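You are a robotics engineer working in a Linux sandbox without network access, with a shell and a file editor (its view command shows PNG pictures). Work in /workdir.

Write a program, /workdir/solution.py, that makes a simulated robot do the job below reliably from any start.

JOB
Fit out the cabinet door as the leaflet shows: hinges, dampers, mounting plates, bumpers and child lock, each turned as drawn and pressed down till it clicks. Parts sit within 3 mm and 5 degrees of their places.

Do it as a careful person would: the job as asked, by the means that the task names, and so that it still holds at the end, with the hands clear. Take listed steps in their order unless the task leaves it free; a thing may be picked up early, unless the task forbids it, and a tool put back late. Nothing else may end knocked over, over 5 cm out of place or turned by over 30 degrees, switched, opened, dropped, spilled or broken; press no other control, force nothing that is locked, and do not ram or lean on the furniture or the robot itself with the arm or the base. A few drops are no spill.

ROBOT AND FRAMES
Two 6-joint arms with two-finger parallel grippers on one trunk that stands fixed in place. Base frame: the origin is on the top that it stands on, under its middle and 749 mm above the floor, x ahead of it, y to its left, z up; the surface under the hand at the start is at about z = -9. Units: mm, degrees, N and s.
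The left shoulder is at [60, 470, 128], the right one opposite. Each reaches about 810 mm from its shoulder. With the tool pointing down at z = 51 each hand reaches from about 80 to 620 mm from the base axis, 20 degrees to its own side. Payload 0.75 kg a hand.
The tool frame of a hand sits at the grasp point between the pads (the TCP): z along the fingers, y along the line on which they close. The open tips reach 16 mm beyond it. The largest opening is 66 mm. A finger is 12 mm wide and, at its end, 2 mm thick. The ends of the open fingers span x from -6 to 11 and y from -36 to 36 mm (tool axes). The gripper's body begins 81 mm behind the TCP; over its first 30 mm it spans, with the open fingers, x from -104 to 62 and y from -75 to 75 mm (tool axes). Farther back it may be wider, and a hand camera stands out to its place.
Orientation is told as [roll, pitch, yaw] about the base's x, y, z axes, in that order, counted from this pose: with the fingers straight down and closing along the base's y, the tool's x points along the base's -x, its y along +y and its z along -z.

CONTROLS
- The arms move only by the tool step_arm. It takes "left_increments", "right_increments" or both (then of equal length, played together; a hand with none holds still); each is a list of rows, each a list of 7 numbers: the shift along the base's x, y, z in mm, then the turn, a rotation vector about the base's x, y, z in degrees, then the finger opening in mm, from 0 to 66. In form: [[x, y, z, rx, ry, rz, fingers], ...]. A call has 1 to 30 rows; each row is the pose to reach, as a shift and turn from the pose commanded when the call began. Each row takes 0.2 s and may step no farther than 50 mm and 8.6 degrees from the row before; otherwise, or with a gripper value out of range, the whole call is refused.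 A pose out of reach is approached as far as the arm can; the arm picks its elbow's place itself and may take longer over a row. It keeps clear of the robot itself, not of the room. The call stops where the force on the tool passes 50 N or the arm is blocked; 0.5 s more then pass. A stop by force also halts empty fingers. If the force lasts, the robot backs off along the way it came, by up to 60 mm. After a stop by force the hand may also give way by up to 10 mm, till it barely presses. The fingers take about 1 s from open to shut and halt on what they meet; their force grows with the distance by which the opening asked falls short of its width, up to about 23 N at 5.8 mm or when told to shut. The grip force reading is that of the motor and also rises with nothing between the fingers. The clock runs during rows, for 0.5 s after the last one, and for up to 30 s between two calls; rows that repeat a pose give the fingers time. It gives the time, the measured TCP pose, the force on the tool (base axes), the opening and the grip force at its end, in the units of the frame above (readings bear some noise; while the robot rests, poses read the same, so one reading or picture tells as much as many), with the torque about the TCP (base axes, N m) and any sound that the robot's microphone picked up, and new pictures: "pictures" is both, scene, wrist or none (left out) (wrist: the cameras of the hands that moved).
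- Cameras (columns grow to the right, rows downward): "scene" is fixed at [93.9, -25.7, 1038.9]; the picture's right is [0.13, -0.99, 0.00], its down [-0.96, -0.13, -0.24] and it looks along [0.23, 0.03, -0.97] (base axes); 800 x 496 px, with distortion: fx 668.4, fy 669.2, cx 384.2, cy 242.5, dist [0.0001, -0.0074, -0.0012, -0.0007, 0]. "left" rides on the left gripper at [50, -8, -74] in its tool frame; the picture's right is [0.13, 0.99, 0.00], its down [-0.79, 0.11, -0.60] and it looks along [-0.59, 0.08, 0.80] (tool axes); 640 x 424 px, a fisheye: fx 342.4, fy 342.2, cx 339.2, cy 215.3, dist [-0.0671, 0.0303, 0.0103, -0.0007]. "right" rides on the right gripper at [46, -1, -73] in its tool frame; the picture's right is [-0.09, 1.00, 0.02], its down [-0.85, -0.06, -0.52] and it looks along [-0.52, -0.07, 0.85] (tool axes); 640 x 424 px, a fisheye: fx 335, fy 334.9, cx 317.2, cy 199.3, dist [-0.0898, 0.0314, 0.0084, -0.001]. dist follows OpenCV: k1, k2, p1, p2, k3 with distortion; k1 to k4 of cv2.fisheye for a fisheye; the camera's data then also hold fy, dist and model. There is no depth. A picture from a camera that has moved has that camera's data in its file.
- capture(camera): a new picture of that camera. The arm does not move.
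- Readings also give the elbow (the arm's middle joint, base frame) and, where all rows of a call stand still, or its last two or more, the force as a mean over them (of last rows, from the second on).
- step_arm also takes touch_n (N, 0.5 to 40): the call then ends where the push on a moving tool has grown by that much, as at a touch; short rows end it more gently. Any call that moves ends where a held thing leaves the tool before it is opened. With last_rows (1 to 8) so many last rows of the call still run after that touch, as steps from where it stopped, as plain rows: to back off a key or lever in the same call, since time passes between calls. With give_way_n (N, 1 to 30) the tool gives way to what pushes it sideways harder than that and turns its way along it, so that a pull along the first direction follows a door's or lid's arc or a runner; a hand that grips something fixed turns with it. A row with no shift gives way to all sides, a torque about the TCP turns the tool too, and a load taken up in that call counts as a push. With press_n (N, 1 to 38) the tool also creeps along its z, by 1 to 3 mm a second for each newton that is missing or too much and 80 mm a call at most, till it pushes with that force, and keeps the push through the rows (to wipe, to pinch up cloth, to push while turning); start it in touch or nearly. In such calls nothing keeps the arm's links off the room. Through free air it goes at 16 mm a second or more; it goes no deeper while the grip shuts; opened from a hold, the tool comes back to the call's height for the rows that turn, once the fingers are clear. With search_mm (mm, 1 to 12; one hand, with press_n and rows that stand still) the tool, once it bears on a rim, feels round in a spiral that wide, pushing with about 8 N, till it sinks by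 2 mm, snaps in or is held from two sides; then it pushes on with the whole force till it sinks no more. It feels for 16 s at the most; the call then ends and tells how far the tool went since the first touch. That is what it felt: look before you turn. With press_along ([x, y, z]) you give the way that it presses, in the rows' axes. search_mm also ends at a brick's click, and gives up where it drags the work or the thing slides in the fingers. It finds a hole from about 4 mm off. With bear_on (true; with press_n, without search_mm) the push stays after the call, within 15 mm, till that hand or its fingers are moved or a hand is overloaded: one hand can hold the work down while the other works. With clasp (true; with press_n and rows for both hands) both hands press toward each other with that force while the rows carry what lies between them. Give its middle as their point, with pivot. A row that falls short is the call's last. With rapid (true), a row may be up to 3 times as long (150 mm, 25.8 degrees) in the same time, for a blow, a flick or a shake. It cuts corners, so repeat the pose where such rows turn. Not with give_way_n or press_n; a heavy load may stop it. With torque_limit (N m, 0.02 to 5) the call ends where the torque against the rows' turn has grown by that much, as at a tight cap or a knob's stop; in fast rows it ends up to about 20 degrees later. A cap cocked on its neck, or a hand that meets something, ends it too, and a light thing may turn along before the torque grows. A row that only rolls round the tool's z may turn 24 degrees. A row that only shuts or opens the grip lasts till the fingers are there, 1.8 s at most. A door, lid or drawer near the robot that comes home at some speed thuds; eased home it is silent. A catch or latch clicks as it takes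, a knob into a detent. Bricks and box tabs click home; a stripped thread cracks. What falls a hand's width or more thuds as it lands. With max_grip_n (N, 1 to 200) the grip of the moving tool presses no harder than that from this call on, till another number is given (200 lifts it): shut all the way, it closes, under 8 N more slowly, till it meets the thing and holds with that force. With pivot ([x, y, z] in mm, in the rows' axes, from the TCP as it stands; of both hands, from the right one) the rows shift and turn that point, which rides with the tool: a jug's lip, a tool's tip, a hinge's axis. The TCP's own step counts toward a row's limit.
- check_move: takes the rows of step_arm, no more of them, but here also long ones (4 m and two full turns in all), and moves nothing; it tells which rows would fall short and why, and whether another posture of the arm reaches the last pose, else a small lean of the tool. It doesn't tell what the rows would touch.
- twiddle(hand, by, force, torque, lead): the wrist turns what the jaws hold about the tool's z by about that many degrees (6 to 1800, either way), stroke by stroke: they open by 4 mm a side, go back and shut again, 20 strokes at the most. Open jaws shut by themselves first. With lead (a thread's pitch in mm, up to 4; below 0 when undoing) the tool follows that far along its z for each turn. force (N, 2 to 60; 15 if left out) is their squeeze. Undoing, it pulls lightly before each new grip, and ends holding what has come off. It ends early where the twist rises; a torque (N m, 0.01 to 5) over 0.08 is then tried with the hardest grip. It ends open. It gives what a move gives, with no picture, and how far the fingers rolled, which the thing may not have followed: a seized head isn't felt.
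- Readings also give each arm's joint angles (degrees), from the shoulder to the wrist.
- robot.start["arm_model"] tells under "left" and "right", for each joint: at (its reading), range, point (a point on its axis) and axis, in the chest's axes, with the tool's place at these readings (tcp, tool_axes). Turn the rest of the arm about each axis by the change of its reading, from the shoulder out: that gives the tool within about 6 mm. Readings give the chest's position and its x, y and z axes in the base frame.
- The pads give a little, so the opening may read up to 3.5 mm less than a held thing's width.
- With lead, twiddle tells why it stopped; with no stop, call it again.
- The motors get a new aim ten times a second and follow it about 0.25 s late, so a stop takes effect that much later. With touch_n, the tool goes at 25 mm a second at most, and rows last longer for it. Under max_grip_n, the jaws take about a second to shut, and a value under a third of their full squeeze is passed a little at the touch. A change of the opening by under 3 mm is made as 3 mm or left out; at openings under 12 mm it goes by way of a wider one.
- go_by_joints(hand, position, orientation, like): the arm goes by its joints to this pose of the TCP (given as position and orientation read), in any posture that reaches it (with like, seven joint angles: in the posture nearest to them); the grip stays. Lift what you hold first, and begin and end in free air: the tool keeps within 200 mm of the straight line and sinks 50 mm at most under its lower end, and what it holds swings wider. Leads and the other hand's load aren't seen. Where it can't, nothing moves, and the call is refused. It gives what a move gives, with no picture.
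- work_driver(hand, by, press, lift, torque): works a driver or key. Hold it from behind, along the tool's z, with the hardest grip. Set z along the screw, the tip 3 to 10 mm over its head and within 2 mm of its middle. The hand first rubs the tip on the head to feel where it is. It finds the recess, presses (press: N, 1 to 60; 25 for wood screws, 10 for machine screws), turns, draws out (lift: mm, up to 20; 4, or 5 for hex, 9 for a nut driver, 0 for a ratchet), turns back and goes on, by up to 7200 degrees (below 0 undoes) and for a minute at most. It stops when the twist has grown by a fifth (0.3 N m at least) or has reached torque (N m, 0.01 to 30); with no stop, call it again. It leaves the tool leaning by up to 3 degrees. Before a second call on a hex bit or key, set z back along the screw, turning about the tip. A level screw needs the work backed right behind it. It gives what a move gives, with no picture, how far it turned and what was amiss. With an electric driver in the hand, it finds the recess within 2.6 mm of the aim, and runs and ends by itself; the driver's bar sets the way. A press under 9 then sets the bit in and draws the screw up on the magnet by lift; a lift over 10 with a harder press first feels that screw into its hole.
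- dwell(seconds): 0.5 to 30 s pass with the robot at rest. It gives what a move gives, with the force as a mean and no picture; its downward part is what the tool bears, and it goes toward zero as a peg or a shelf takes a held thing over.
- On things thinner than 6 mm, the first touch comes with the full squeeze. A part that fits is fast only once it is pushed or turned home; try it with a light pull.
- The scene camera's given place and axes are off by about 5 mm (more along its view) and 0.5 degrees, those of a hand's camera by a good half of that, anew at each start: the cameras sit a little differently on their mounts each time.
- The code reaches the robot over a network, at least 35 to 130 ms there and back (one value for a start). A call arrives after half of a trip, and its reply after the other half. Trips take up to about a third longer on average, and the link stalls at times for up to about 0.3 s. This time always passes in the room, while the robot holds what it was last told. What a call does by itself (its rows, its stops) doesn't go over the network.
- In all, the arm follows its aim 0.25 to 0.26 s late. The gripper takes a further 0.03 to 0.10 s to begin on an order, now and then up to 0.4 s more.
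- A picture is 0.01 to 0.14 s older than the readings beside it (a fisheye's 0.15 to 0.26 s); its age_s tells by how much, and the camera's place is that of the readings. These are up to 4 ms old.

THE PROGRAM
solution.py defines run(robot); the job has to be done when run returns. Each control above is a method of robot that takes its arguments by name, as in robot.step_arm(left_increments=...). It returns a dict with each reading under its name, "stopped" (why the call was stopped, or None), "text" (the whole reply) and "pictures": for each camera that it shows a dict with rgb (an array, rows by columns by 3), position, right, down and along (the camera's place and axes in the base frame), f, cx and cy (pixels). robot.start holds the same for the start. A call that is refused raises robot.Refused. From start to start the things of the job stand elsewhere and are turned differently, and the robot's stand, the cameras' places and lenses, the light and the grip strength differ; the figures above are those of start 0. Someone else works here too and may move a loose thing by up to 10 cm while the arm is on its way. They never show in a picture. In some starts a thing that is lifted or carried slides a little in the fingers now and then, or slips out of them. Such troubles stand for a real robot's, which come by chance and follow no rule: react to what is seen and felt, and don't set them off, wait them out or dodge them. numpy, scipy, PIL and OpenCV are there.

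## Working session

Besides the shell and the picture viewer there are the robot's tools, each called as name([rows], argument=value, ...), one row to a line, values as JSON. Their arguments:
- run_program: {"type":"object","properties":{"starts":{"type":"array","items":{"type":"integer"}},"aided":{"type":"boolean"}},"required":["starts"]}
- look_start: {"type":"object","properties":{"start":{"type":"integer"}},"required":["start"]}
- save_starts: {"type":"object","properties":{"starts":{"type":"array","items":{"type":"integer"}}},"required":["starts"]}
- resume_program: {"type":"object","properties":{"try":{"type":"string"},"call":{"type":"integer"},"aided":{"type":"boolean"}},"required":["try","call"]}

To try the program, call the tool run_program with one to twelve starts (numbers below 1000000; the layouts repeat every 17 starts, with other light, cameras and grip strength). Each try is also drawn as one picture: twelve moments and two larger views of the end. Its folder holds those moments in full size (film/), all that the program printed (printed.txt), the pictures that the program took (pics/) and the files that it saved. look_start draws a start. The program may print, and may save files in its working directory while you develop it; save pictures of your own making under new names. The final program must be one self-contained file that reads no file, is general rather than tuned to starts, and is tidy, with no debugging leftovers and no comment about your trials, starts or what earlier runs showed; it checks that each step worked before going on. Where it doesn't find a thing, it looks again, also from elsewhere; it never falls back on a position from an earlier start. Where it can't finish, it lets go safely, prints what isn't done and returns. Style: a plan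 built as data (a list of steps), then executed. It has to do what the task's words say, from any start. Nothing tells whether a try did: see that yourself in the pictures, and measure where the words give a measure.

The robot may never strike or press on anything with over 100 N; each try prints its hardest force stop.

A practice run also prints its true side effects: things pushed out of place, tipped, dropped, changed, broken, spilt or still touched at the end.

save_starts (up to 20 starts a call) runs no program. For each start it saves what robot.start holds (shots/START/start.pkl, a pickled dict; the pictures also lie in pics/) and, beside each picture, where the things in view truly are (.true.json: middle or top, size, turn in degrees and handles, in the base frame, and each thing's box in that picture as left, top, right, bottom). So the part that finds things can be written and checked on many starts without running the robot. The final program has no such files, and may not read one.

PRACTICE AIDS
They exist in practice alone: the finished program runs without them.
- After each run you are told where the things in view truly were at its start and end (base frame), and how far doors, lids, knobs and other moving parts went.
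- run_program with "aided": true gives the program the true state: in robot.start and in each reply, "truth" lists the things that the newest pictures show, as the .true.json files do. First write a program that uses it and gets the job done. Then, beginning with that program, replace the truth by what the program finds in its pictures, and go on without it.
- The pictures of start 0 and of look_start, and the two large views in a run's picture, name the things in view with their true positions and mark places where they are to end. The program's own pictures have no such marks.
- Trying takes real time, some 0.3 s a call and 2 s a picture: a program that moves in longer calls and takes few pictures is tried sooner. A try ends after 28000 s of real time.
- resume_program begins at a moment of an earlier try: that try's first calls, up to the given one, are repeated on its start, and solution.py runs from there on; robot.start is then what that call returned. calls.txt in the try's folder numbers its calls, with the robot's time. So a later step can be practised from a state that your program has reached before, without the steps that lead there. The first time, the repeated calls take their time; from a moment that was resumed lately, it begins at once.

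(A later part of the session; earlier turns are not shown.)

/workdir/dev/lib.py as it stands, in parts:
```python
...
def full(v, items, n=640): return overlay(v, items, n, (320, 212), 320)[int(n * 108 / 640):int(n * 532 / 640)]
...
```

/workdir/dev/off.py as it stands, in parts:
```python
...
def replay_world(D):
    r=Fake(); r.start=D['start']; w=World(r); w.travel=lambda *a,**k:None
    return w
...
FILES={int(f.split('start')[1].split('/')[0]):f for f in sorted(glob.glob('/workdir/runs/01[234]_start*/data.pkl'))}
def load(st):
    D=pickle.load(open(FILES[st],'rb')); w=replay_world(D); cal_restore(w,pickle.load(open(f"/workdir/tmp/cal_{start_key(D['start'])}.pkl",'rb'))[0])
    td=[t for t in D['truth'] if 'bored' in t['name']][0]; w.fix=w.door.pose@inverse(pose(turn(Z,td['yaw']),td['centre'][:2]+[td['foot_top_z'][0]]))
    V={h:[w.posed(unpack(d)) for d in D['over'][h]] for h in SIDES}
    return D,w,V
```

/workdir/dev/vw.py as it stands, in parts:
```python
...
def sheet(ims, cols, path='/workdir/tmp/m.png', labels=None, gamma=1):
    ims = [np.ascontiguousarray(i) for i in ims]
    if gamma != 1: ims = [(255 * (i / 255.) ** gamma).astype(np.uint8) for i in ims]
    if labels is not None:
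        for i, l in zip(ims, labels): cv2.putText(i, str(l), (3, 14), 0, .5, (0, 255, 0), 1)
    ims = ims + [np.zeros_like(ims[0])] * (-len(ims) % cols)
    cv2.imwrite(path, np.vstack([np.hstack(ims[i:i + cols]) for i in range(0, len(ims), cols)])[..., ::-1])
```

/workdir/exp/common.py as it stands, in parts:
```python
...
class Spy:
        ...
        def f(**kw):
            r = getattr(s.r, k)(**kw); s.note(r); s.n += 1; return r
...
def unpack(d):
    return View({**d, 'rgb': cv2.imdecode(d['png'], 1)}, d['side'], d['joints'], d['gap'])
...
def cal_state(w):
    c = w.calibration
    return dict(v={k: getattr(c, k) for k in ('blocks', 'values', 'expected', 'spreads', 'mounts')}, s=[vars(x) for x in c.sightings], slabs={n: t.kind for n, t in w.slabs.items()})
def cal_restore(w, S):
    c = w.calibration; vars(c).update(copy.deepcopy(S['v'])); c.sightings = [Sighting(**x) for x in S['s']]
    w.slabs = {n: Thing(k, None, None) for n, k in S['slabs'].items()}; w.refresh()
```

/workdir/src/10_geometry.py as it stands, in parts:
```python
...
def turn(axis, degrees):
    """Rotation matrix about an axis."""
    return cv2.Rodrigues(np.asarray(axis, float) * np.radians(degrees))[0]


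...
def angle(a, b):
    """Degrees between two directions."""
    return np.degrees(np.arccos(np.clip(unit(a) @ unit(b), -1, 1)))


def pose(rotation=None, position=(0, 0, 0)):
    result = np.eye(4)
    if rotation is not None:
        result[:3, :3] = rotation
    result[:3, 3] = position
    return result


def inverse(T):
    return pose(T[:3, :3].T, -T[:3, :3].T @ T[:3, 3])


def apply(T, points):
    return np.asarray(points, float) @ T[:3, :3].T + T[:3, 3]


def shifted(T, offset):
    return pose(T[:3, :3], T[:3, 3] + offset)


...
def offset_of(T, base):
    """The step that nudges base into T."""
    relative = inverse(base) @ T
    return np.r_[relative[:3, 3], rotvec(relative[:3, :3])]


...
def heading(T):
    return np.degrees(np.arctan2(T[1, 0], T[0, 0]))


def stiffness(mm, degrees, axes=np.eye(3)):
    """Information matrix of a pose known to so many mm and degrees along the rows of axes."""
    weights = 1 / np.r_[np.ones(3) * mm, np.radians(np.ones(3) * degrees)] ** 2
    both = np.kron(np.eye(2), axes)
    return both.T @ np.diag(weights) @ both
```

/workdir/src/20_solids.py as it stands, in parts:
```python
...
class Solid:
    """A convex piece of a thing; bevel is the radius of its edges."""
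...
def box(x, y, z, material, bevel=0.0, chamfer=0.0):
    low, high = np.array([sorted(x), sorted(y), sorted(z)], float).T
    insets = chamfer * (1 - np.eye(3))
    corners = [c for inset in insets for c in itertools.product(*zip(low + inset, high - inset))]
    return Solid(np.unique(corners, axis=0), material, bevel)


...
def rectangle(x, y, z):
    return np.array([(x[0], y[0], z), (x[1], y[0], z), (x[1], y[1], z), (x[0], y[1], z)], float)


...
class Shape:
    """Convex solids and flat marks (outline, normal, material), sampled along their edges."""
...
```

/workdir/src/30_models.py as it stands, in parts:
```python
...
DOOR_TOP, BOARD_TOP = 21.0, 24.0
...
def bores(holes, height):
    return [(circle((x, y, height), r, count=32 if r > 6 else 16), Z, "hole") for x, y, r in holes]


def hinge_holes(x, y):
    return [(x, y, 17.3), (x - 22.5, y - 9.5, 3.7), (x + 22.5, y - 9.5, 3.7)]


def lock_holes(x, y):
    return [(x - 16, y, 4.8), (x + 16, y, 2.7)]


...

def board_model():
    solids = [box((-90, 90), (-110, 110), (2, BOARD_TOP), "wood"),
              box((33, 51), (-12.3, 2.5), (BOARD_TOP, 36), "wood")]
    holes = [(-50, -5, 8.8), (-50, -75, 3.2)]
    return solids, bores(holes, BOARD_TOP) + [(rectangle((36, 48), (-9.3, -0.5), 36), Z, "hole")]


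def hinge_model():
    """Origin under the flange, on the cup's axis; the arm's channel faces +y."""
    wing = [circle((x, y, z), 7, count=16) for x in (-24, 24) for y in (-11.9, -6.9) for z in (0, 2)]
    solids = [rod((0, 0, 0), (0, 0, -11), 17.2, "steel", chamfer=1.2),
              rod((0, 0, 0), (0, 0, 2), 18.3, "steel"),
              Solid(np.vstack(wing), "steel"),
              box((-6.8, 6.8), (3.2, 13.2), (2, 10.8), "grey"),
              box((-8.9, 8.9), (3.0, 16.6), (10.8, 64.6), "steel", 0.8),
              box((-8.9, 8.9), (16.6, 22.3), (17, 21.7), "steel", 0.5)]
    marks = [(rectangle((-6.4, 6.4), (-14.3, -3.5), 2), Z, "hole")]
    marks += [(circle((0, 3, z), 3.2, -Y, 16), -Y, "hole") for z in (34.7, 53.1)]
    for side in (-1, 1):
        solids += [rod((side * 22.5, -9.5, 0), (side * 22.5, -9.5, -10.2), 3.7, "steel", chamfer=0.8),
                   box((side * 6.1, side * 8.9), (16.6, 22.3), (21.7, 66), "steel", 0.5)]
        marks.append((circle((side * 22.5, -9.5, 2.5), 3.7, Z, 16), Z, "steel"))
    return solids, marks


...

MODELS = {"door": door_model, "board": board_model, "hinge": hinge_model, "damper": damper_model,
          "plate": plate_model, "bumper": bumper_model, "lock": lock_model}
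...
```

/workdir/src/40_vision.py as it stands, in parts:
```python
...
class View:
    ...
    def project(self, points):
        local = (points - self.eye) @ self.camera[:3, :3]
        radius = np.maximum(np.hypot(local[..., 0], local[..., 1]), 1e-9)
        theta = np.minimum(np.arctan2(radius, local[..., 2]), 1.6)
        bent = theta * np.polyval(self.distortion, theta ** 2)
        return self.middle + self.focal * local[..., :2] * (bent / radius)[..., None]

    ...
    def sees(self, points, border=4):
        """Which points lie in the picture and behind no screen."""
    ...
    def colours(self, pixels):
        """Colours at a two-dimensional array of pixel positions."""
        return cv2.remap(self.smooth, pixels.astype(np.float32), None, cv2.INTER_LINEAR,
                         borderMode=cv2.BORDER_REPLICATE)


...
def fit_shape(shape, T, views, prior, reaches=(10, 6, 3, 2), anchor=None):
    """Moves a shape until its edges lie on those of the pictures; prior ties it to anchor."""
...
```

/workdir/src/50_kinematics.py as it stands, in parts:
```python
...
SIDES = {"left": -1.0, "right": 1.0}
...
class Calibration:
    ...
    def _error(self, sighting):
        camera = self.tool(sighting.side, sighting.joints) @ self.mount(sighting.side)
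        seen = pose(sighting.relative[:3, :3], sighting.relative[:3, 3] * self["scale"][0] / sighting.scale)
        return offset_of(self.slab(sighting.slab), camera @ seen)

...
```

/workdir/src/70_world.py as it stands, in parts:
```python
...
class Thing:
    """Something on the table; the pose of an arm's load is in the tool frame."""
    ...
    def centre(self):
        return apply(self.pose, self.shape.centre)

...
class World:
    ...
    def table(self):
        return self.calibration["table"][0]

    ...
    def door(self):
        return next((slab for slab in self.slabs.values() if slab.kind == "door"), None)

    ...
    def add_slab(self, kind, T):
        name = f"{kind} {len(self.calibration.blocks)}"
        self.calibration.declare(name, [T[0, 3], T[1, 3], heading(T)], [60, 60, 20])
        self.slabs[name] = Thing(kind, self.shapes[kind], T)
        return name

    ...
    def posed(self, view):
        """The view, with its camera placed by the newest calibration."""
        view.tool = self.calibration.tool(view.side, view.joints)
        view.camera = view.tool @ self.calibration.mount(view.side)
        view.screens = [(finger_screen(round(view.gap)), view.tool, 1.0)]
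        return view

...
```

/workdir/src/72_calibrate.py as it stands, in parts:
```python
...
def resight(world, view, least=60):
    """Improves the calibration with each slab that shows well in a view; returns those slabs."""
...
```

View /workdir/tmp/m.png

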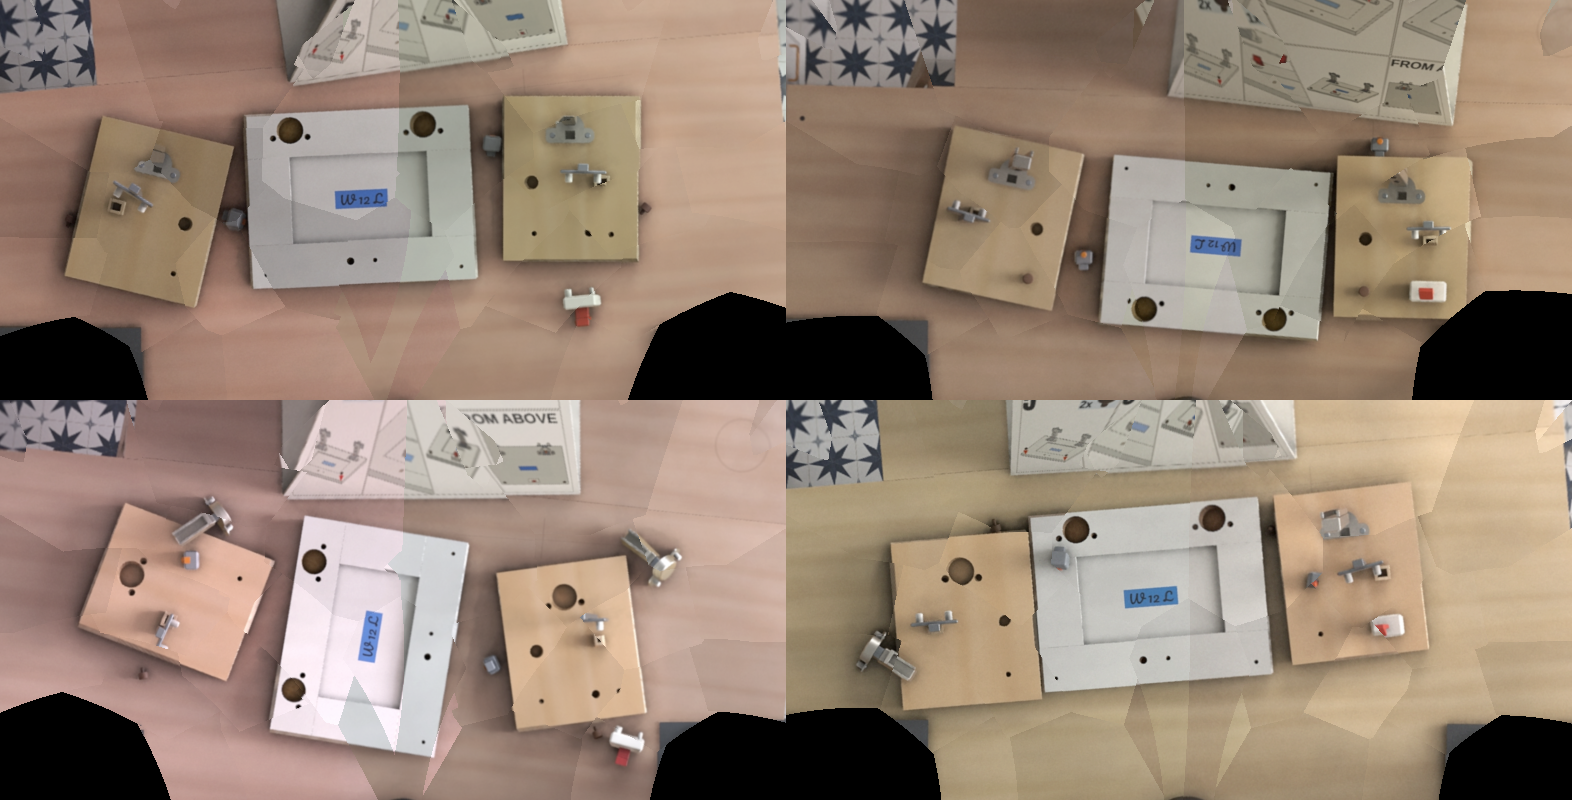

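```bash
cd /workdir && python3 - <<'E'
import re
s=open('src/30_models.py').read()
s=s.replace("    holes = [(-50, -5, 8.8), (-50, -75, 3.2)]\n","    holes = [(-50, -5, 8.8), (-50, -75, 3.2)]\n")
open('src/30_models.py','w').write(s)
E
cat > src/74_survey.py <<'E'
# ---------------------------------------------------------------- finding the boards and the leaflet

class Chart:
    """A grid over the table; its rows run along y and its columns along x."""

    CELL = 2.0

    def __init__(self, low=(0, -620), high=(680, 620)):
        self.places = np.stack(np.meshgrid(*(np.arange(a, b, self.CELL) for a, b in zip(low, high))), -1)

    def points(self, heights):
        return np.dstack([self.places, heights * np.ones(self.places.shape[:2])])

    def over(self, thing, margin):
        """The cells on a thing's footprint."""
        local = apply(inverse(thing.pose), self.points(thing.centre[2])) - thing.shape.centre
        return (abs(local) - thing.shape.half).max(2) < margin

    def edges(self, views, height, feature):
        """The edges that the views agree on at one height, as vectors of twice their normal's angle."""
        points, total, count = self.points(height), 0, 0.5
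        for view in views:
            seen = view.sees(points.reshape(-1, 3)).reshape(*points.shape[:2], 1)
            image = feature(np.log(view.colours(view.project(points)) + 8))
            slope = np.atleast_3d(cv2.Sobel(image, -1, 1, 0) + 1j * cv2.Sobel(image, -1, 0, 1))
            doubled = (slope ** 2).mean(2) / ((abs(slope) ** 2).mean(2) + 0.05)
            total, count = total + seen * np.dstack([doubled.real, doubled.imag]), count + seen
        return (total / count).astype(np.float32)

    def match(self, edges, points, tangents, yaws):
        """The place and yaw at which an outline agrees best with the edges, and how well."""
        half = int(np.linalg.norm(points[:, :2], axis=1).max() / self.CELL) + 2
        padded, results = np.pad(edges, ((half, half), (half, half), (0, 0))), []
        for yaw in yaws:
            cells = ((points @ turn(Z, yaw).T)[:, :2] / self.CELL).round().astype(int) + half
            doubled = 2 * (np.arctan2(tangents[:, 1], tangents[:, 0]) + np.radians(yaw + 90))
            template = np.zeros((2 * half + 1, 2 * half + 1, 2), np.float32)
            template[cells[:, 1], cells[:, 0]] = np.c_[np.cos(doubled), np.sin(doubled)] / len(points)
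            _, merit, _, (column, row) = cv2.minMaxLoc(cv2.matchTemplate(padded, template, cv2.TM_CCORR))
            results.append((merit, pose(turn(Z, yaw), (*self.places[row, column], 0))))
        return max(results, key=lambda result: result[0])


def find_leaflet(world, views):
    """Adds the leaflet as a wedge that leans back from the long edge between paper and table."""
    chart = Chart(high=(720, 620))
    edges = chart.edges(views, world.table + 1, lambda image: image[..., 2] - image[..., 0])
    edges[chart.over(world.door, 12) | (chart.places[..., 0] < world.door.centre[0])] = 0
    line = np.arange(-195, 196, 3.0)[:, None] * Y
    merit, T = chart.match(edges, line, np.tile(Y, (len(line), 1)), np.arange(-30, 30, 0.5))
    wedge = Solid([(x, y, z) for y in (-230, 230) for x, z in ((-3, 0), (220, 0), (160, 270), (220, 270))], "white")
    return merit, Thing("leaflet", Shape([wedge], spacing=500), shifted(T, world.table * Z))


def find_boards(world, views):
    """Adds the boards that show in the views and are not known yet."""
    chart, shape = Chart(), world.shapes["board"]
    edges = chart.edges(views, world.table + BOARD_TOP * world.scale, lambda image: image)
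    rim = abs(shape.points[:, 2] - BOARD_TOP * world.scale) < 0.1
    for _ in range(3):
        for slab in world.slabs.values():
            edges[chart.over(slab, -4)] = 0
        merit, T = chart.match(edges, shape.points[rim], shape.tangents[rim], np.arange(0, 180, 1.5))
        fits = [fit_shape(shape, T @ pose(turn(Z, flip), world.table * Z), views, stiffness((5, 5, 1), (0.2, 0.2, 3)), (6, 3, 2))
                for flip in (0, 180)]
        fit = max(fits, key=lambda fit: fit.support)
        print('   %.2f %.2f %.2f' % (merit, fits[0].score, fits[1].score), fit.pose[:3, 3], '%.1f' % heading(fit.pose))
        world.add_slab("board", fit.pose)


E
cd dev && cat > b1.py <<'E'
from off import *
for st in (map(int,sys.argv[1:]) if sys.argv[1:] else FILES):
    D,w,V=load(st); C=[w.posed(unpack(d)) for h in SIDES for d in D['cal'][h]]; t0=time.time()
    m,L=find_leaflet(w,C); t=[t for t in D['truth'] if 'leaflet' in t['name']][0]
    T=w.fix@pose(turn(Z,t['yaw']+90),t['centre'])@pose(None,(-t['size'][1]/2,0,-t['size'][2]/2))
    print(st,'leaflet %.2f'%m,offset_of(L.pose,T)*[1,1,1,57,57,57],t['size'],'%.1fs'%(time.time()-t0)); t0=time.time()
    find_boards(w,V['left']+V['right']); print('  ',[(apply(w.fix,t['centre']),t['yaw']+round(heading(w.fix),1)) for t in D['truth'] if 'board' in t['name']],'%.1fs'%(time.time()-t0))
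E
python3 b1.py
```

```text
7 leaflet 0.76 [ 1.68 -1.54 -1.    0.    0.   -0.12] [393.0, 180.0, 248.0] 4.0s
   0.54 0.59 0.59 [311.32 309.06 -10.58] 94.8
   0.55 0.59 0.59 [311.32 309.06 -10.58] 94.8
   0.55 0.59 0.59 [311.32 309.06 -10.58] 94.8
   [(array([310.71, 309.15,   9.93]), np.float64(-85.4)), (array([ 378.16, -229.31,    9.93]), np.float64(-83.4))] 8.2s
102 leaflet 0.75 [ 0.76 -2.14  0.    0.    0.   -0.21] [389.0, 178.0, 246.0] 3.5s
   0.51 0.64 0.62 [324.66 352.43  -9.31] -103.4
   0.52 0.64 0.62 [324.66 352.43  -9.31] -103.4
   0.52 0.64 0.62 [324.66 352.43  -9.31] -103.4
   [(array([321.23, 351.8 ,   9.75]), np.float64(-103.3)), (array([ 372.51, -237.61,    9.75]), np.float64(-89.3))] 7.7s
103 leaflet 0.78 [ 2.15 -5.29  0.    0.    0.    1.1 ] [411.0, 189.0, 260.0] 3.3s
   0.57 0.70 0.70 [295.34 339.8   -6.81] 82.5
   0.58 0.70 0.70 [295.34 339.8   -6.81] 82.5
   0.58 0.70 0.70 [295.34 339.8   -6.81] 82.5
   [(array([297.06, 339.84,  10.18]), np.float64(-98.1)), (array([ 306.05, -200.17,   10.18]), np.float64(-103.1))] 7.1s
104 leaflet 0.57 [ 3.48  0.43 -0.5   0.    0.    0.25] [395.0, 181.0, 249.0] 3.2s
   0.60 0.65 0.64 [314.9  256.95 -10.51] 78.0
   0.61 0.65 0.64 [314.9  256.95 -10.51] 78.0
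   0.61 0.65 0.64 [314.9  256.95 -10.51] 78.0
   [(array([ 285.84, -301.12,    9.03]), np.float64(-91.8)), (array([317.15, 256.52,   9.03]), np.float64(-102.8))] 7.4s
105 leaflet 0.78 [ 3.01  6.33 -0.    0.    0.   -0.41] [406.0, 186.0, 256.0] 3.6s
   0.59 0.67 0.66 [324.   304.65  -7.19] 76.5
   0.60 0.67 0.66 [324.   304.65  -7.19] 76.5
   0.60 0.67 0.66 [324.   304.65  -7.19] 76.5
   [(array([325.32, 304.32,  11.02]), np.float64(-103.6)), (array([ 287.83, -231.32,   11.02]), np.float64(-84.6))] 8.0s
106 leaflet 0.77 [ 2.44 -1.97  0.5   0.    0.   -0.02] [391.0, 179.0, 247.0] 3.5s
   0.47 0.58 0.58 [266.75 267.1   -6.7 ] 89.2
   0.48 0.58 0.58 [266.75 267.1   -6.7 ] 89.2
   0.48 0.58 0.58 [266.75 267.1   -6.7 ] 89.2
   [(array([ 307.17, -281.11,   10.44]), np.float64(-90.0)), (array([264.95, 266.87,  10.44]), np.float64(-90.0))] 7.6s
107 leaflet 0.66 [ 1.99  4.48 -0.5   0.    0.   -0.16] [388.0, 178.0, 245.0] 3.4s
   0.64 0.72 0.70 [402.74 351.42  -6.95] 97.2
   0.64 0.72 0.70 [402.74 351.42  -6.95] 97.2
   0.64 0.72 0.70 [402.74 351.42  -6.95] 97.2
   [(array([402.63, 351.07,  13.08]), np.float64(-82.8)), (array([ 358.97, -237.35,   13.08]), np.float64(-92.8))] 7.8s
108 leaflet 0.79 [ 1.2  -2.46  0.    0.    0.    0.14] [395.0, 181.0, 250.0] 3.5s
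   0.55 0.60 0.59 [345.54 353.8   -7.19] 95.4
   0.55 0.60 0.59 [345.54 353.8   -7.19] 95.4
   0.55 0.60 0.59 [345.54 353.8   -7.19] 95.4
   [(array([343.52, 354.1 ,  10.68]), np.float64(-84.1)), (array([ 399.7 , -193.13,   10.68]), np.float64(-84.1))] 7.7s
110 leaflet 0.43 [ -3.64 419.67   0.     0.     0.    -2.03] [393.0, 180.0, 248.0] 3.4s
   0.59 0.68 0.67 [331.11 368.11  -7.78] 90.3
   0.60 0.68 0.67 [331.11 368.11  -7.78] 90.3
   0.60 0.68 0.67 [331.11 368.11  -7.78] 90.3
   [(array([330.19, 368.12,  11.56]), np.float64(-89.5)), (array([ 347.43, -229.03,   11.56]), np.float64(-96.5))] 7.5s
111 leaflet 0.83 [ 3.31  8.82 -0.    0.    0.    0.79] [418.0, 192.0, 264.0] 3.3s
   0.60 0.71 0.70 [316.99 332.41  -8.87] 105.4
   0.60 0.71 0.70 [316.99 332.41  -8.87] 105.4
   0.60 0.71 0.70 [316.99 332.41  -8.87] 105.4
   [(array([316.92, 332.53,   9.33]), np.float64(-74.8)), (array([ 351.92, -230.35,    9.33]), np.float64(-75.8))] 7.3s
112 leaflet 0.79 [ 2.71 -1.04  0.    0.    0.    0.07] [405.0, 186.0, 256.0] 3.3s
   0.51 0.60 0.68 [ 250.18 -230.33    0.37] -91.4
   0.53 0.60 0.68 [ 250.18 -230.33    0.37] -91.4
   0.53 0.60 0.68 [ 250.18 -230.33    0.37] -91.4
   [(array([277.79, 313.49,  17.32]), np.float64(-92.1)), (array([ 252.55, -228.99,   17.32]), np.float64(-91.1))] 7.5s
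113 leaflet 0.66 [ 1.91  4.65 -0.    0.    0.    0.39] [393.0, 180.0, 248.0] 3.4s
   0.53 0.65 0.64 [313.24 314.31  -8.83] 82.8
   0.54 0.65 0.64 [313.24 314.31  -8.83] 82.8
   0.54 0.65 0.64 [313.24 314.31  -8.83] 82.8
   [(array([314.03, 313.26,  10.16]), np.float64(-97.4)), (array([ 282.16, -246.53,   10.16]), np.float64(-107.4))] 8.1s
114 leaflet 0.55 [ 1.74 -1.29 -0.5   0.    0.    0.38] [401.0, 184.0, 253.0] 3.5s
   0.62 0.73 0.74 [286.75 343.52  -5.26] -88.4
   0.61 0.73 0.74 [286.75 343.52  -5.26] -88.4
   0.61 0.73 0.74 [286.75 343.52  -5.26] -88.4
   [(array([288.84, 344.42,  12.39]), np.float64(-88.4)), (array([ 359.07, -222.06,   12.39]), np.float64(-85.4))] 7.7s
115 leaflet 0.62 [2.28 3.94 0.   0.   0.   0.24] [395.0, 181.0, 250.0] 3.3s
   0.57 0.61 0.72 [ 405.57 -170.22   -1.5 ] -78.8
   0.59 0.61 0.72 [ 405.57 -170.22   -1.5 ] -78.8
   0.59 0.61 0.72 [ 405.57 -170.22   -1.5 ] -78.8
   [(array([326.13, 371.94,  16.96]), np.float64(-90.2)), (array([ 407.27, -170.04,   16.96]), np.float64(-78.2))] 8.4s
116 leaflet 0.61 [ 1.14  8.34  0.    0.    0.   -0.2 ] [412.0, 189.0, 260.0] 3.6s
   0.62 0.71 0.67 [351.3  315.04  -1.51] 159.0
   0.60 0.69 0.79 [ 280.68 -238.85   -1.26] -82.4
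   0.62 0.69 0.79 [ 280.68 -238.85   -1.26] -82.4
   [(array([349.02, 315.97,  16.62]), np.float64(-20.3)), (array([ 281.84, -238.9 ,   16.62]), np.float64(-82.3))] 7.9s
117 leaflet 0.82 [3.34 1.41 0.   0.   0.   0.23] [409.0, 187.0, 258.0] 3.5s
   0.54 0.57 0.57 [308.19 283.63  -8.59] 92.6
   0.54 0.57 0.57 [308.19 283.63  -8.59] 92.6
   0.54 0.57 0.57 [308.19 283.63  -8.59] 92.6
   [(array([308.29, 283.26,  11.54]), np.float64(-87.7)), (array([ 347.65, -240.28,   11.54]), np.float64(-85.7))] 8.1s
118 leaflet 0.47 [ 1.73 -2.86  0.5   0.    0.   -0.58] [391.0, 179.0, 247.0] 3.6s
   0.60 0.71 0.71 [306.81 329.18   0.46] 97.7
   0.61 0.71 0.71 [306.81 329.18   0.46] 97.7
   0.61 0.71 0.71 [306.81 329.18   0.46] 97.7
   [(array([306.62, 330.18,  18.85]), np.float64(-82.4)), (array([ 286.59, -220.69,   18.85]), np.float64(-82.4))] 8.0s
```

```bash
cd /workdir/dev && cat > b2.py <<'E'
from off import *
ims=[]
for st in map(int,sys.argv[1:]):
    D,w,V=load(st); C=[w.posed(unpack(d)) for h in SIDES for d in D['cal'][h]]
    ch=Chart(high=(720,620)); e=ch.edges(C,w.table+1,lambda i:i[...,2]-i[...,0]); m=np.linalg.norm(e,axis=2)
    ims.append(cv2.resize(np.dstack([(m.T[::-1,::-1]*255).astype(np.uint8)]*3),(640,424)))
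    ims+= [C[0].rgb,C[12].rgb]
sheet(ims,3)
E
python3 b2.py 110 118
```

```text
(no output)
```

View /workdir/tmp/m.png

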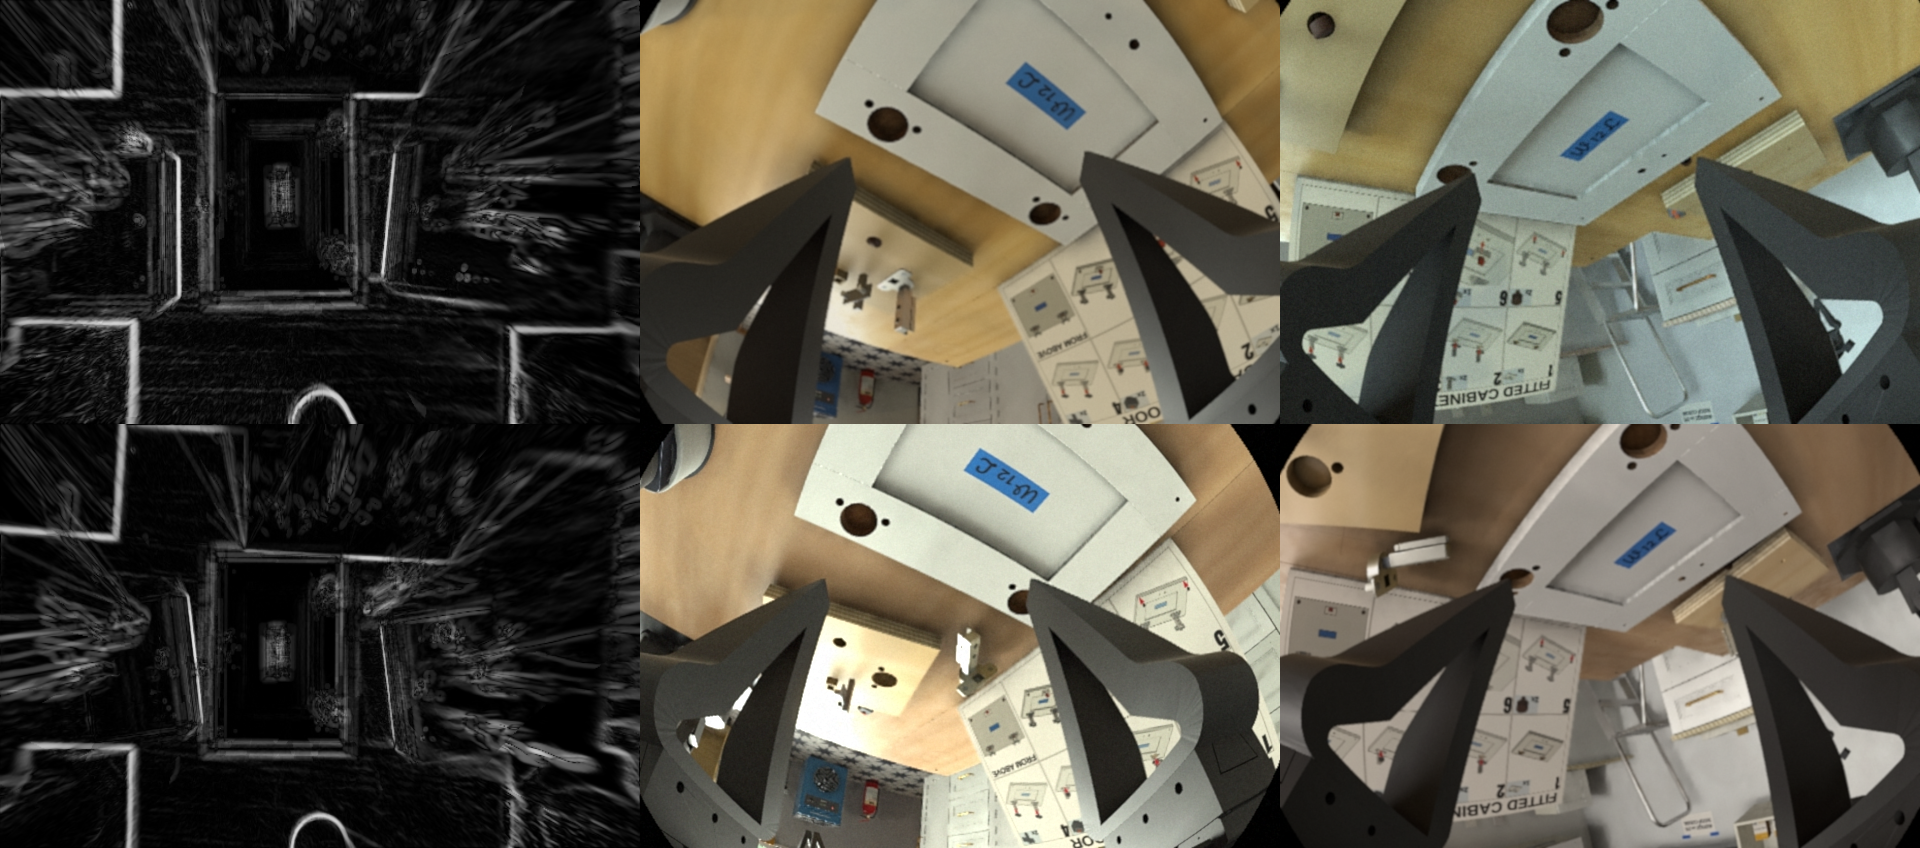

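```bash
cd /workdir && python3 - <<'E'
s=open('src/30_models.py').read()
a=s.index('def board_model'); b=s.index('def hinge_model')
s=s[:a]+'''def board_model(side):
    """A board with places for the parts; the left one is the right one's mirror image, without the lock's."""
    solids = [box((-90, 90), (-110, 110), (2, BOARD_TOP), "wood"),
              box((side * 33, side * 51), (-12.3, 2.5), (BOARD_TOP, 36), "wood")]
    holes = [(side * -50, -5, 8.8), (side * -50, -75, 3.2), *hinge_holes(0, 65)] + lock_holes(40, -75) * (side > 0)
    return solids, bores(holes, BOARD_TOP) + [(rectangle((side * 36, side * 48), (-9.3, -0.5), 36), Z, "hole")]


'''+s[b:]
a=s.index('MODELS = ')
s=s[:a]+'''BOARDS = ("left board", "right board")
MODELS = {"door": door_model, "left board": lambda: board_model(-1), "right board": lambda: board_model(1),
          "hinge": hinge_model, "damper": damper_model, "plate": plate_model, "bumper": bumper_model, "lock": lock_model}


@functools.cache
def nominal_shape(kind):
    return Shape(*MODELS[kind](), spacing={"hinge": 1.5, "plate": 1.5, "lock": 1.5, "damper": 1, "bumper": 1}.get(kind, 3))


'''
open('src/30_models.py','w').write(s)
s=open('src/74_survey.py').read()
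a=s.index('def find_leaflet')
s=s[:a]+'''def find_leaflet(world, views):
    """The leaflet as a wedge that leans back from the long edge between paper and table, which the door may hide."""
    chart = Chart((world.door.centre[0], -400), (720, 400))
    edges = chart.edges(views, world.table + 1, lambda image: image[..., 2] - image[..., 0])
    edges[chart.over(world.door, 8)] = 0
    line = np.arange(-195, 196, 3.0)[:, None] * Y
    _, T = chart.match(edges, line, np.tile(Y, (len(line), 1)), np.arange(-25, 25, 0.5))
    ends = [-225, 225, *apply(inverse(T) @ world.door.pose, world.door.shape.corners)[:, 1]]
    wedge = Solid([(x, y, z) for y in ends for x, z in ((-4, 0), (220, 0), (175, 270), (220, 270))], "white")
    return Thing("leaflet", Shape([wedge], spacing=500), shifted(T, world.table * Z))


def find_boards(world, views):
    """Adds the boards that show in the views and are not known yet."""
    chart, shape, top = Chart(), world.shapes[BOARDS[0]], BOARD_TOP * world.scale
    edges = chart.edges(views, world.table + top, lambda image: image)
    rim = (abs(shape.points[:, 2] - top) < 0.1) & ~shape.flat
    while kinds := set(BOARDS) - {slab.kind for slab in world.slabs.values()}:
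        for slab in world.slabs.values():
            edges[chart.over(slab, 4)] = 0
        _, T = chart.match(edges, shape.points[rim], shape.tangents[rim], np.arange(0, 180, 1.5))
        T = shifted(T, world.table * Z)
        near = best_views(views, apply(T, shape.corners), 8)
        fits = {(kind, flip): fit_shape(world.shapes[kind], T @ pose(turn(Z, flip)), near, stiffness((5, 5, 1), (0.2, 0.2, 3)), (6, 3, 2))
                for kind in sorted(kinds) for flip in (0, 180)}
        (kind, _), fit = max(fits.items(), key=lambda item: item[1].score)
        print('  ', kind, np.array([f.score for f in fits.values()]), fit.pose[:3, 3], '%.1f' % heading(fit.pose))  #D
        if fit.score < 0.45:
            return
        world.add_slab(kind, fit.pose)


def best_views(views, points, count):
    """The views that show most of the points from nearest by."""
    merits = [view.sees(points).mean() / np.linalg.norm(view.eye - points.mean(0)) ** 2 for view in views]
    return [views[i] for i in np.argsort(merits)[::-1][:count] if merits[i] > 0]


'''
open('src/74_survey.py','w').write(s)
E
cd dev && cat > b1.py <<'E'
from off import *
for st in (map(int,sys.argv[1:]) if sys.argv[1:] else FILES):
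    D,w,V=load(st); C=[w.posed(unpack(d)) for h in SIDES for d in D['cal'][h]]; t0=time.time()
    L=find_leaflet(w,C); t=[t for t in D['truth'] if 'leaflet' in t['name']][0]
    T=w.fix@pose(turn(Z,t['yaw']+90),t['centre'])@pose(None,(-t['size'][1]/2,0,-t['size'][2]/2))
    print(st,'leaflet',offset_of(L.pose,T)[[0,1,5]]*[1,1,57],'%.1fs'%(time.time()-t0)); t0=time.time()
    A=V['left']+V['right']; find_boards(w,A); t1=time.time(); n0=len(w.calibration.sightings)
    for v in A: resight(w,w.posed(v))
    c=w.calibration; E=np.array([c._error(x)@x.information@c._error(x) for x in c.sightings])
    print('  ',n0,len(E),np.percentile(E,[50,90,100]),'%.1fs %.1fs'%(t1-t0,time.time()-t1))
    pickle.dump((cal_state(w),L.pose,L.shape.solids[0].points),open(f'/workdir/tmp/cal2_{st}.pkl','wb'))
E
python3 b1.py
```

```text
7 leaflet [ 1.07  4.51 -0.12] 1.7s
   left board [0.52 0.72 0.53 0.6 ] [311.31 309.06 -10.47] -85.3
   right board [0.53 0.61] [ 377.92 -230.55  -10.14] -83.4
   16 60 [   4.47   28.94 1533.4 ] 6.3s 4.0s
102 leaflet [ 0.64 -2.12 -0.21] 1.6s
   left board [0.51 0.67 0.53 0.54] [324.87 352.38  -9.42] -103.4
   right board [0.47 0.61] [ 371.41 -238.42   -9.01] -90.1
   16 62 [  3.73  28.   106.27] 6.0s 4.1s
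103 leaflet [2.33 0.73 0.6 ] 1.6s
   left board [0.58 0.69 0.59 0.59] [295.39 339.76  -6.83] -97.5
   right board [0.54 0.63] [ 308.6  -200.45   -6.54] -102.7
   16 56 [  3.1   31.72 240.92] 5.7s 3.7s
104 leaflet [3.73 0.46 0.25] 1.7s
   left board [0.53 0.64 0.53 0.54] [314.93 256.85 -10.63] -102.0
   right board [0.54 0.65] [ 287.98 -301.51  -10.28] -91.6
   16 55 [ 3.97 20.26 97.91] 5.8s 3.5s
105 leaflet [ 2.78  4.3  -0.41] 1.7s
   left board [0.51 0.65 0.52 0.53] [324.28 304.55  -7.37] -103.6
   right board [0.56 0.7 ] [ 289.5  -231.42   -6.93] -84.0
   16 63 [ 3.21 23.46 86.06] 6.0s 4.3s
106 leaflet [ 1.49  0.03 -0.02] 1.8s
   left board [0.49 0.61 0.5  0.51] [266.96 267.01  -6.98] -90.9
   right board [0.44 0.57] [ 306.16 -281.45   -6.55] -90.2
   16 57 [  4.07  81.11 319.62] 6.0s 3.7s
107 leaflet [ 1.99  4.48 -0.16] 1.5s
   left board [0.59 0.74 0.61 0.62] [402.89 351.38  -7.16] -82.8
   right board [0.53 0.66] [ 359.35 -237.57   -7.1 ] -92.5
   16 61 [   3.7    33.49 1079.45] 6.3s 4.1s
108 leaflet [ 0.89 -0.42  0.14] 1.6s
   left board [0.54 0.66 0.55 0.55] [345.76 353.7   -7.54] -84.6
   right board [0.46 0.58] [ 398.4  -194.04   -7.3 ] -84.5
   16 64 [  6.   100.26 474.03] 6.1s 4.2s
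110 leaflet [ 1.56 -4.3  -0.04] 1.5s
   left board [0.55 0.68 0.56 0.57] [331.18 368.08  -7.85] -89.7
   right board [0.47 0.6 ] [ 346.38 -229.04   -7.25] -96.6
   16 59 [  4.17  26.48 330.51] 5.9s 4.0s
111 leaflet [3.26 8.83 0.79] 1.6s
   left board [0.6  0.73 0.61 0.61] [317.12 332.44  -8.96] -74.6
   right board [0.53 0.66] [ 353.73 -230.68   -8.6 ] -75.5
   16 59 [ 3.03 13.22 38.27] 6.0s 3.9s
112 leaflet [2.86 2.98 0.07] 1.8s
   right board [0.56 0.58 0.53 0.63] [ 250.3  -230.32    0.28] -91.5
   left board [0.52 0.66] [280.74 312.07   0.49] -92.3
   16 52 [ 3.13 18.22 63.38] 6.0s 3.5s
113 leaflet [ 1.84 10.74  0.39] 1.6s
   left board [0.54 0.66 0.55 0.55] [313.35 314.27  -8.89] -97.2
   right board [0.5  0.62] [ 282.95 -246.32   -8.76] -107.1
   16 61 [ 3.43 15.38 49.85] 6.2s 3.9s
114 leaflet [ 2.12 -7.35  0.38] 1.4s
   right board [0.6  0.62 0.57 0.68] [ 360.66 -222.91   -5.61] -85.1
   left board [0.62 0.69] [286.73 343.48  -5.34] -88.4
   16 61 [  2.78   9.6  112.02] 5.8s 3.9s
115 leaflet [1.95 3.97 0.24] 1.4s
   right board [0.56 0.58 0.54 0.66] [ 405.73 -170.27   -1.51] -78.8
   left board [0.58 0.69] [328.02 372.63  -1.6 ] -90.6
   16 62 [  5.8   18.58 191.15] 5.8s 3.9s
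116 leaflet [ 0.5   8.35 -0.2 ] 1.7s
   right board [0.6  0.7  0.57 0.77] [ 280.69 -238.95   -1.44] -82.4
   left board [0.57 0.73] [351.28 315.    -1.63] -20.9
   16 56 [ 2.75 12.13 27.57] 5.9s 3.8s
117 leaflet [2.75 7.47 0.23] 1.6s
   left board [0.5  0.63 0.51 0.52] [308.39 283.59  -8.85] -87.4
   right board [0.47 0.65] [ 348.25 -241.09   -8.36] -85.8
   16 59 [  5.12 121.67 867.12] 6.3s 4.0s
118 leaflet [ 2.28  3.17 -0.58] 1.6s
   left board [0.61 0.74 0.62 0.61] [306.78 329.12   0.37] -82.3
   right board [0.59 0.73] [ 285.65 -221.21    1.45] -82.4
   16 59 [ 3.29 17.9  30.09] 5.9s 4.0s
```

```bash
cd /workdir/dev && cat >> off.py <<'E'
def load2(st):
    D=pickle.load(open(FILES[st],'rb')); w=replay_world(D); S,LP,LS=pickle.load(open(f"/workdir/tmp/cal2_{st}.pkl",'rb')); cal_restore(w,S)
    w.fixtures.append(Thing('leaflet',Shape([Solid(LS,'white')],spacing=500),LP))
    td=[t for t in D['truth'] if 'bored' in t['name']][0]
    A=[np.array(td['centre'][:2])]; B=[w.door.pose[:2,3]]
    for t in D['truth']:
        if 'board' in t['name']: A.append(np.array(t['centre'][:2])); B.append(min((s.pose[:2,3] for s in w.slabs.values()),key=lambda p:np.linalg.norm(p-A[-1])))
    A=np.array(A)@[1,1j];B=np.array(B)@[1,1j]; r=((B-B.mean())*(A-A.mean()).conj()).sum(); r/=abs(r); d=B.mean()-r*A.mean()
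    w.fix=pose(turn(Z,np.degrees(np.angle(r))),(d.real,d.imag,w.table-td['foot_top_z'][0]))
    return D,w,[w.posed(unpack(d)) for h in SIDES for d in D['over'][h]]
E
cat > b3.py <<'E'
from off import *
ims=[];lab=[]
for st in map(int,sys.argv[1:]):
    D,w,A=load2(st); c=w.calibration
    for x in sorted(c.sightings[16:],key=lambda x:-(c._error(x)@x.information@c._error(x)))[:3]:
        v=[v for v in A if np.allclose(v.joints,x.joints)][0]; s=w.slabs[x.slab]
        ims.append(full(v,[(s.shape,s.pose),(s.shape,v.camera@x.relative)])); lab.append(str(c._error(x)*[1,1,1,57,57,57]))
sheet(ims,3,labels=lab)
E
python3 b3.py 108 117 106
```

```text
(no output)
```

View /workdir/tmp/m.png

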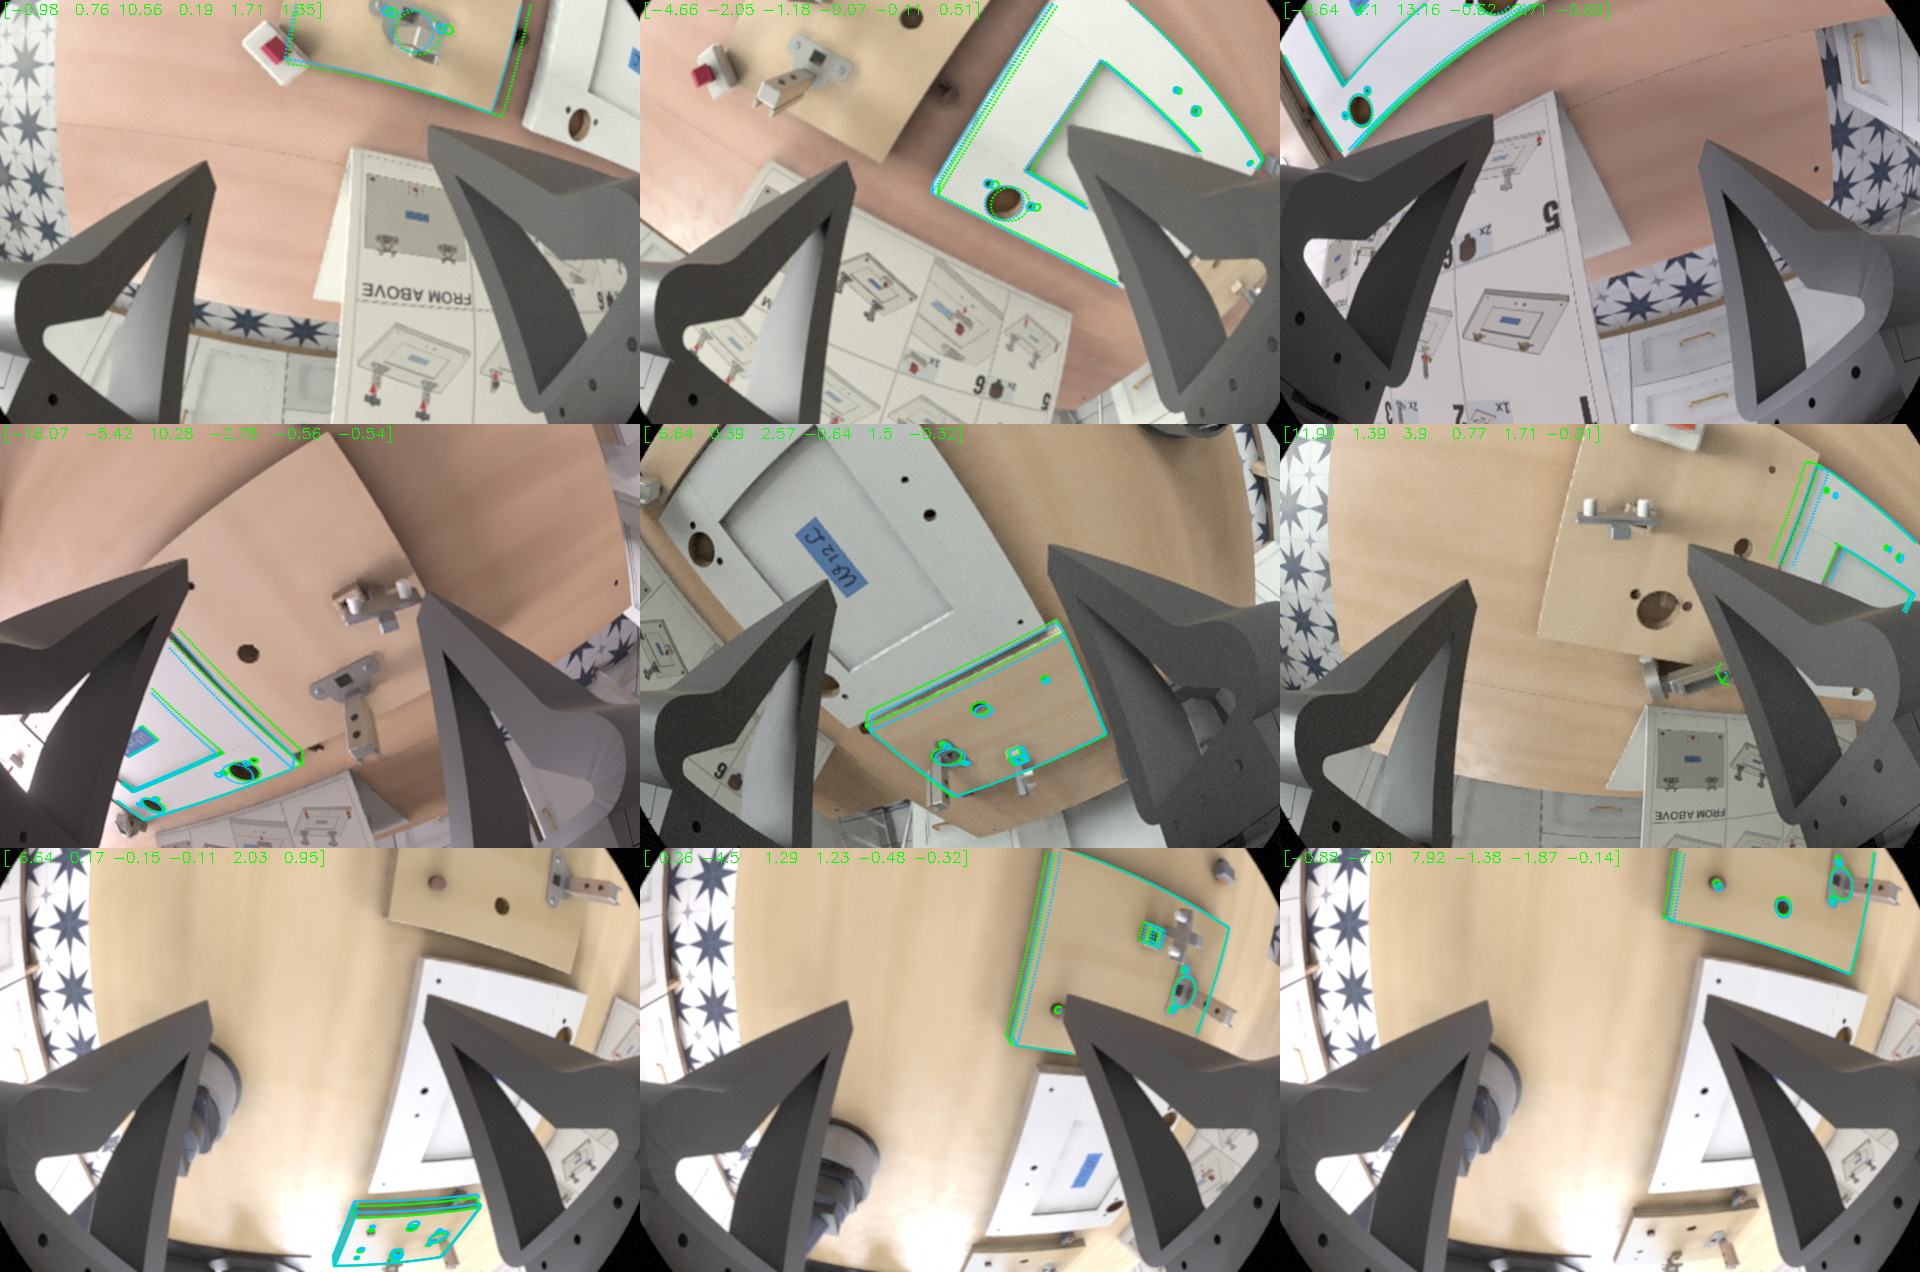

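```bash
cd /workdir/dev && cat > b4.py <<'E'
from off import *
for st in FILES:
    D,w,V=load(st); print(st,'%.3f'%w.scale,[(np.array(t['size'])/w.scale).round(1).tolist() for t in D['truth'] if 'bo' in t['name']])
E
python3 b4.py
```

```text
7 1.066 [[300.3, 229.9, 20.6], [180.2, 219.6, 35.7], [180.2, 219.6, 35.7]]
102 1.047 [[299.0, 229.3, 21.0], [179.6, 219.7, 36.3], [179.6, 219.7, 36.3]]
103 0.944 [[299.9, 230.0, 21.2], [299.9, 230.0, 21.2], [180.2, 220.5, 36.0], [180.2, 220.5, 36.0]]
104 1.015 [[300.5, 230.5, 20.7], [180.3, 219.7, 36.5], [180.3, 219.7, 36.5]]
105 1.012 [[299.5, 229.3, 20.8], [179.9, 219.4, 35.6], [179.9, 219.4, 35.6]]
106 0.970 [[299.9, 229.8, 20.6], [180.3, 219.5, 36.1], [180.3, 219.5, 36.1]]
107 1.071 [[299.7, 229.7, 20.5], [180.2, 220.3, 36.4], [180.2, 220.3, 36.4]]
108 1.007 [[299.9, 230.4, 20.9], [179.7, 219.5, 35.8], [179.7, 219.5, 35.8]]
110 1.058 [[300.6, 229.7, 20.8], [180.6, 220.3, 35.9], [180.6, 220.3, 35.9]]
111 1.004 [[299.8, 230.0, 20.9], [180.3, 220.1, 35.9], [180.3, 220.1, 35.9]]
112 0.949 [[300.3, 229.7, 21.1], [180.2, 220.2, 35.8], [180.2, 220.2, 35.8]]
113 1.023 [[300.1, 229.7, 20.5], [179.9, 220.0, 36.2], [179.9, 220.0, 36.2]]
114 1.012 [[299.5, 229.3, 20.8], [179.9, 219.5, 35.6], [179.9, 219.5, 35.6]]
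115 1.039 [[299.4, 230.1, 21.2], [180.0, 219.5, 35.6], [180.0, 219.5, 35.6]]
116 1.006 [[300.2, 230.6, 20.9], [179.9, 219.7, 35.8], [179.9, 219.7, 35.8]]
117 1.070 [[299.1, 229.9, 20.6], [179.5, 219.6, 35.5], [179.5, 219.6, 35.5]]
118 0.990 [[300.0, 230.3, 21.2], [179.8, 220.2, 36.4], [179.8, 220.2, 36.4]]
```

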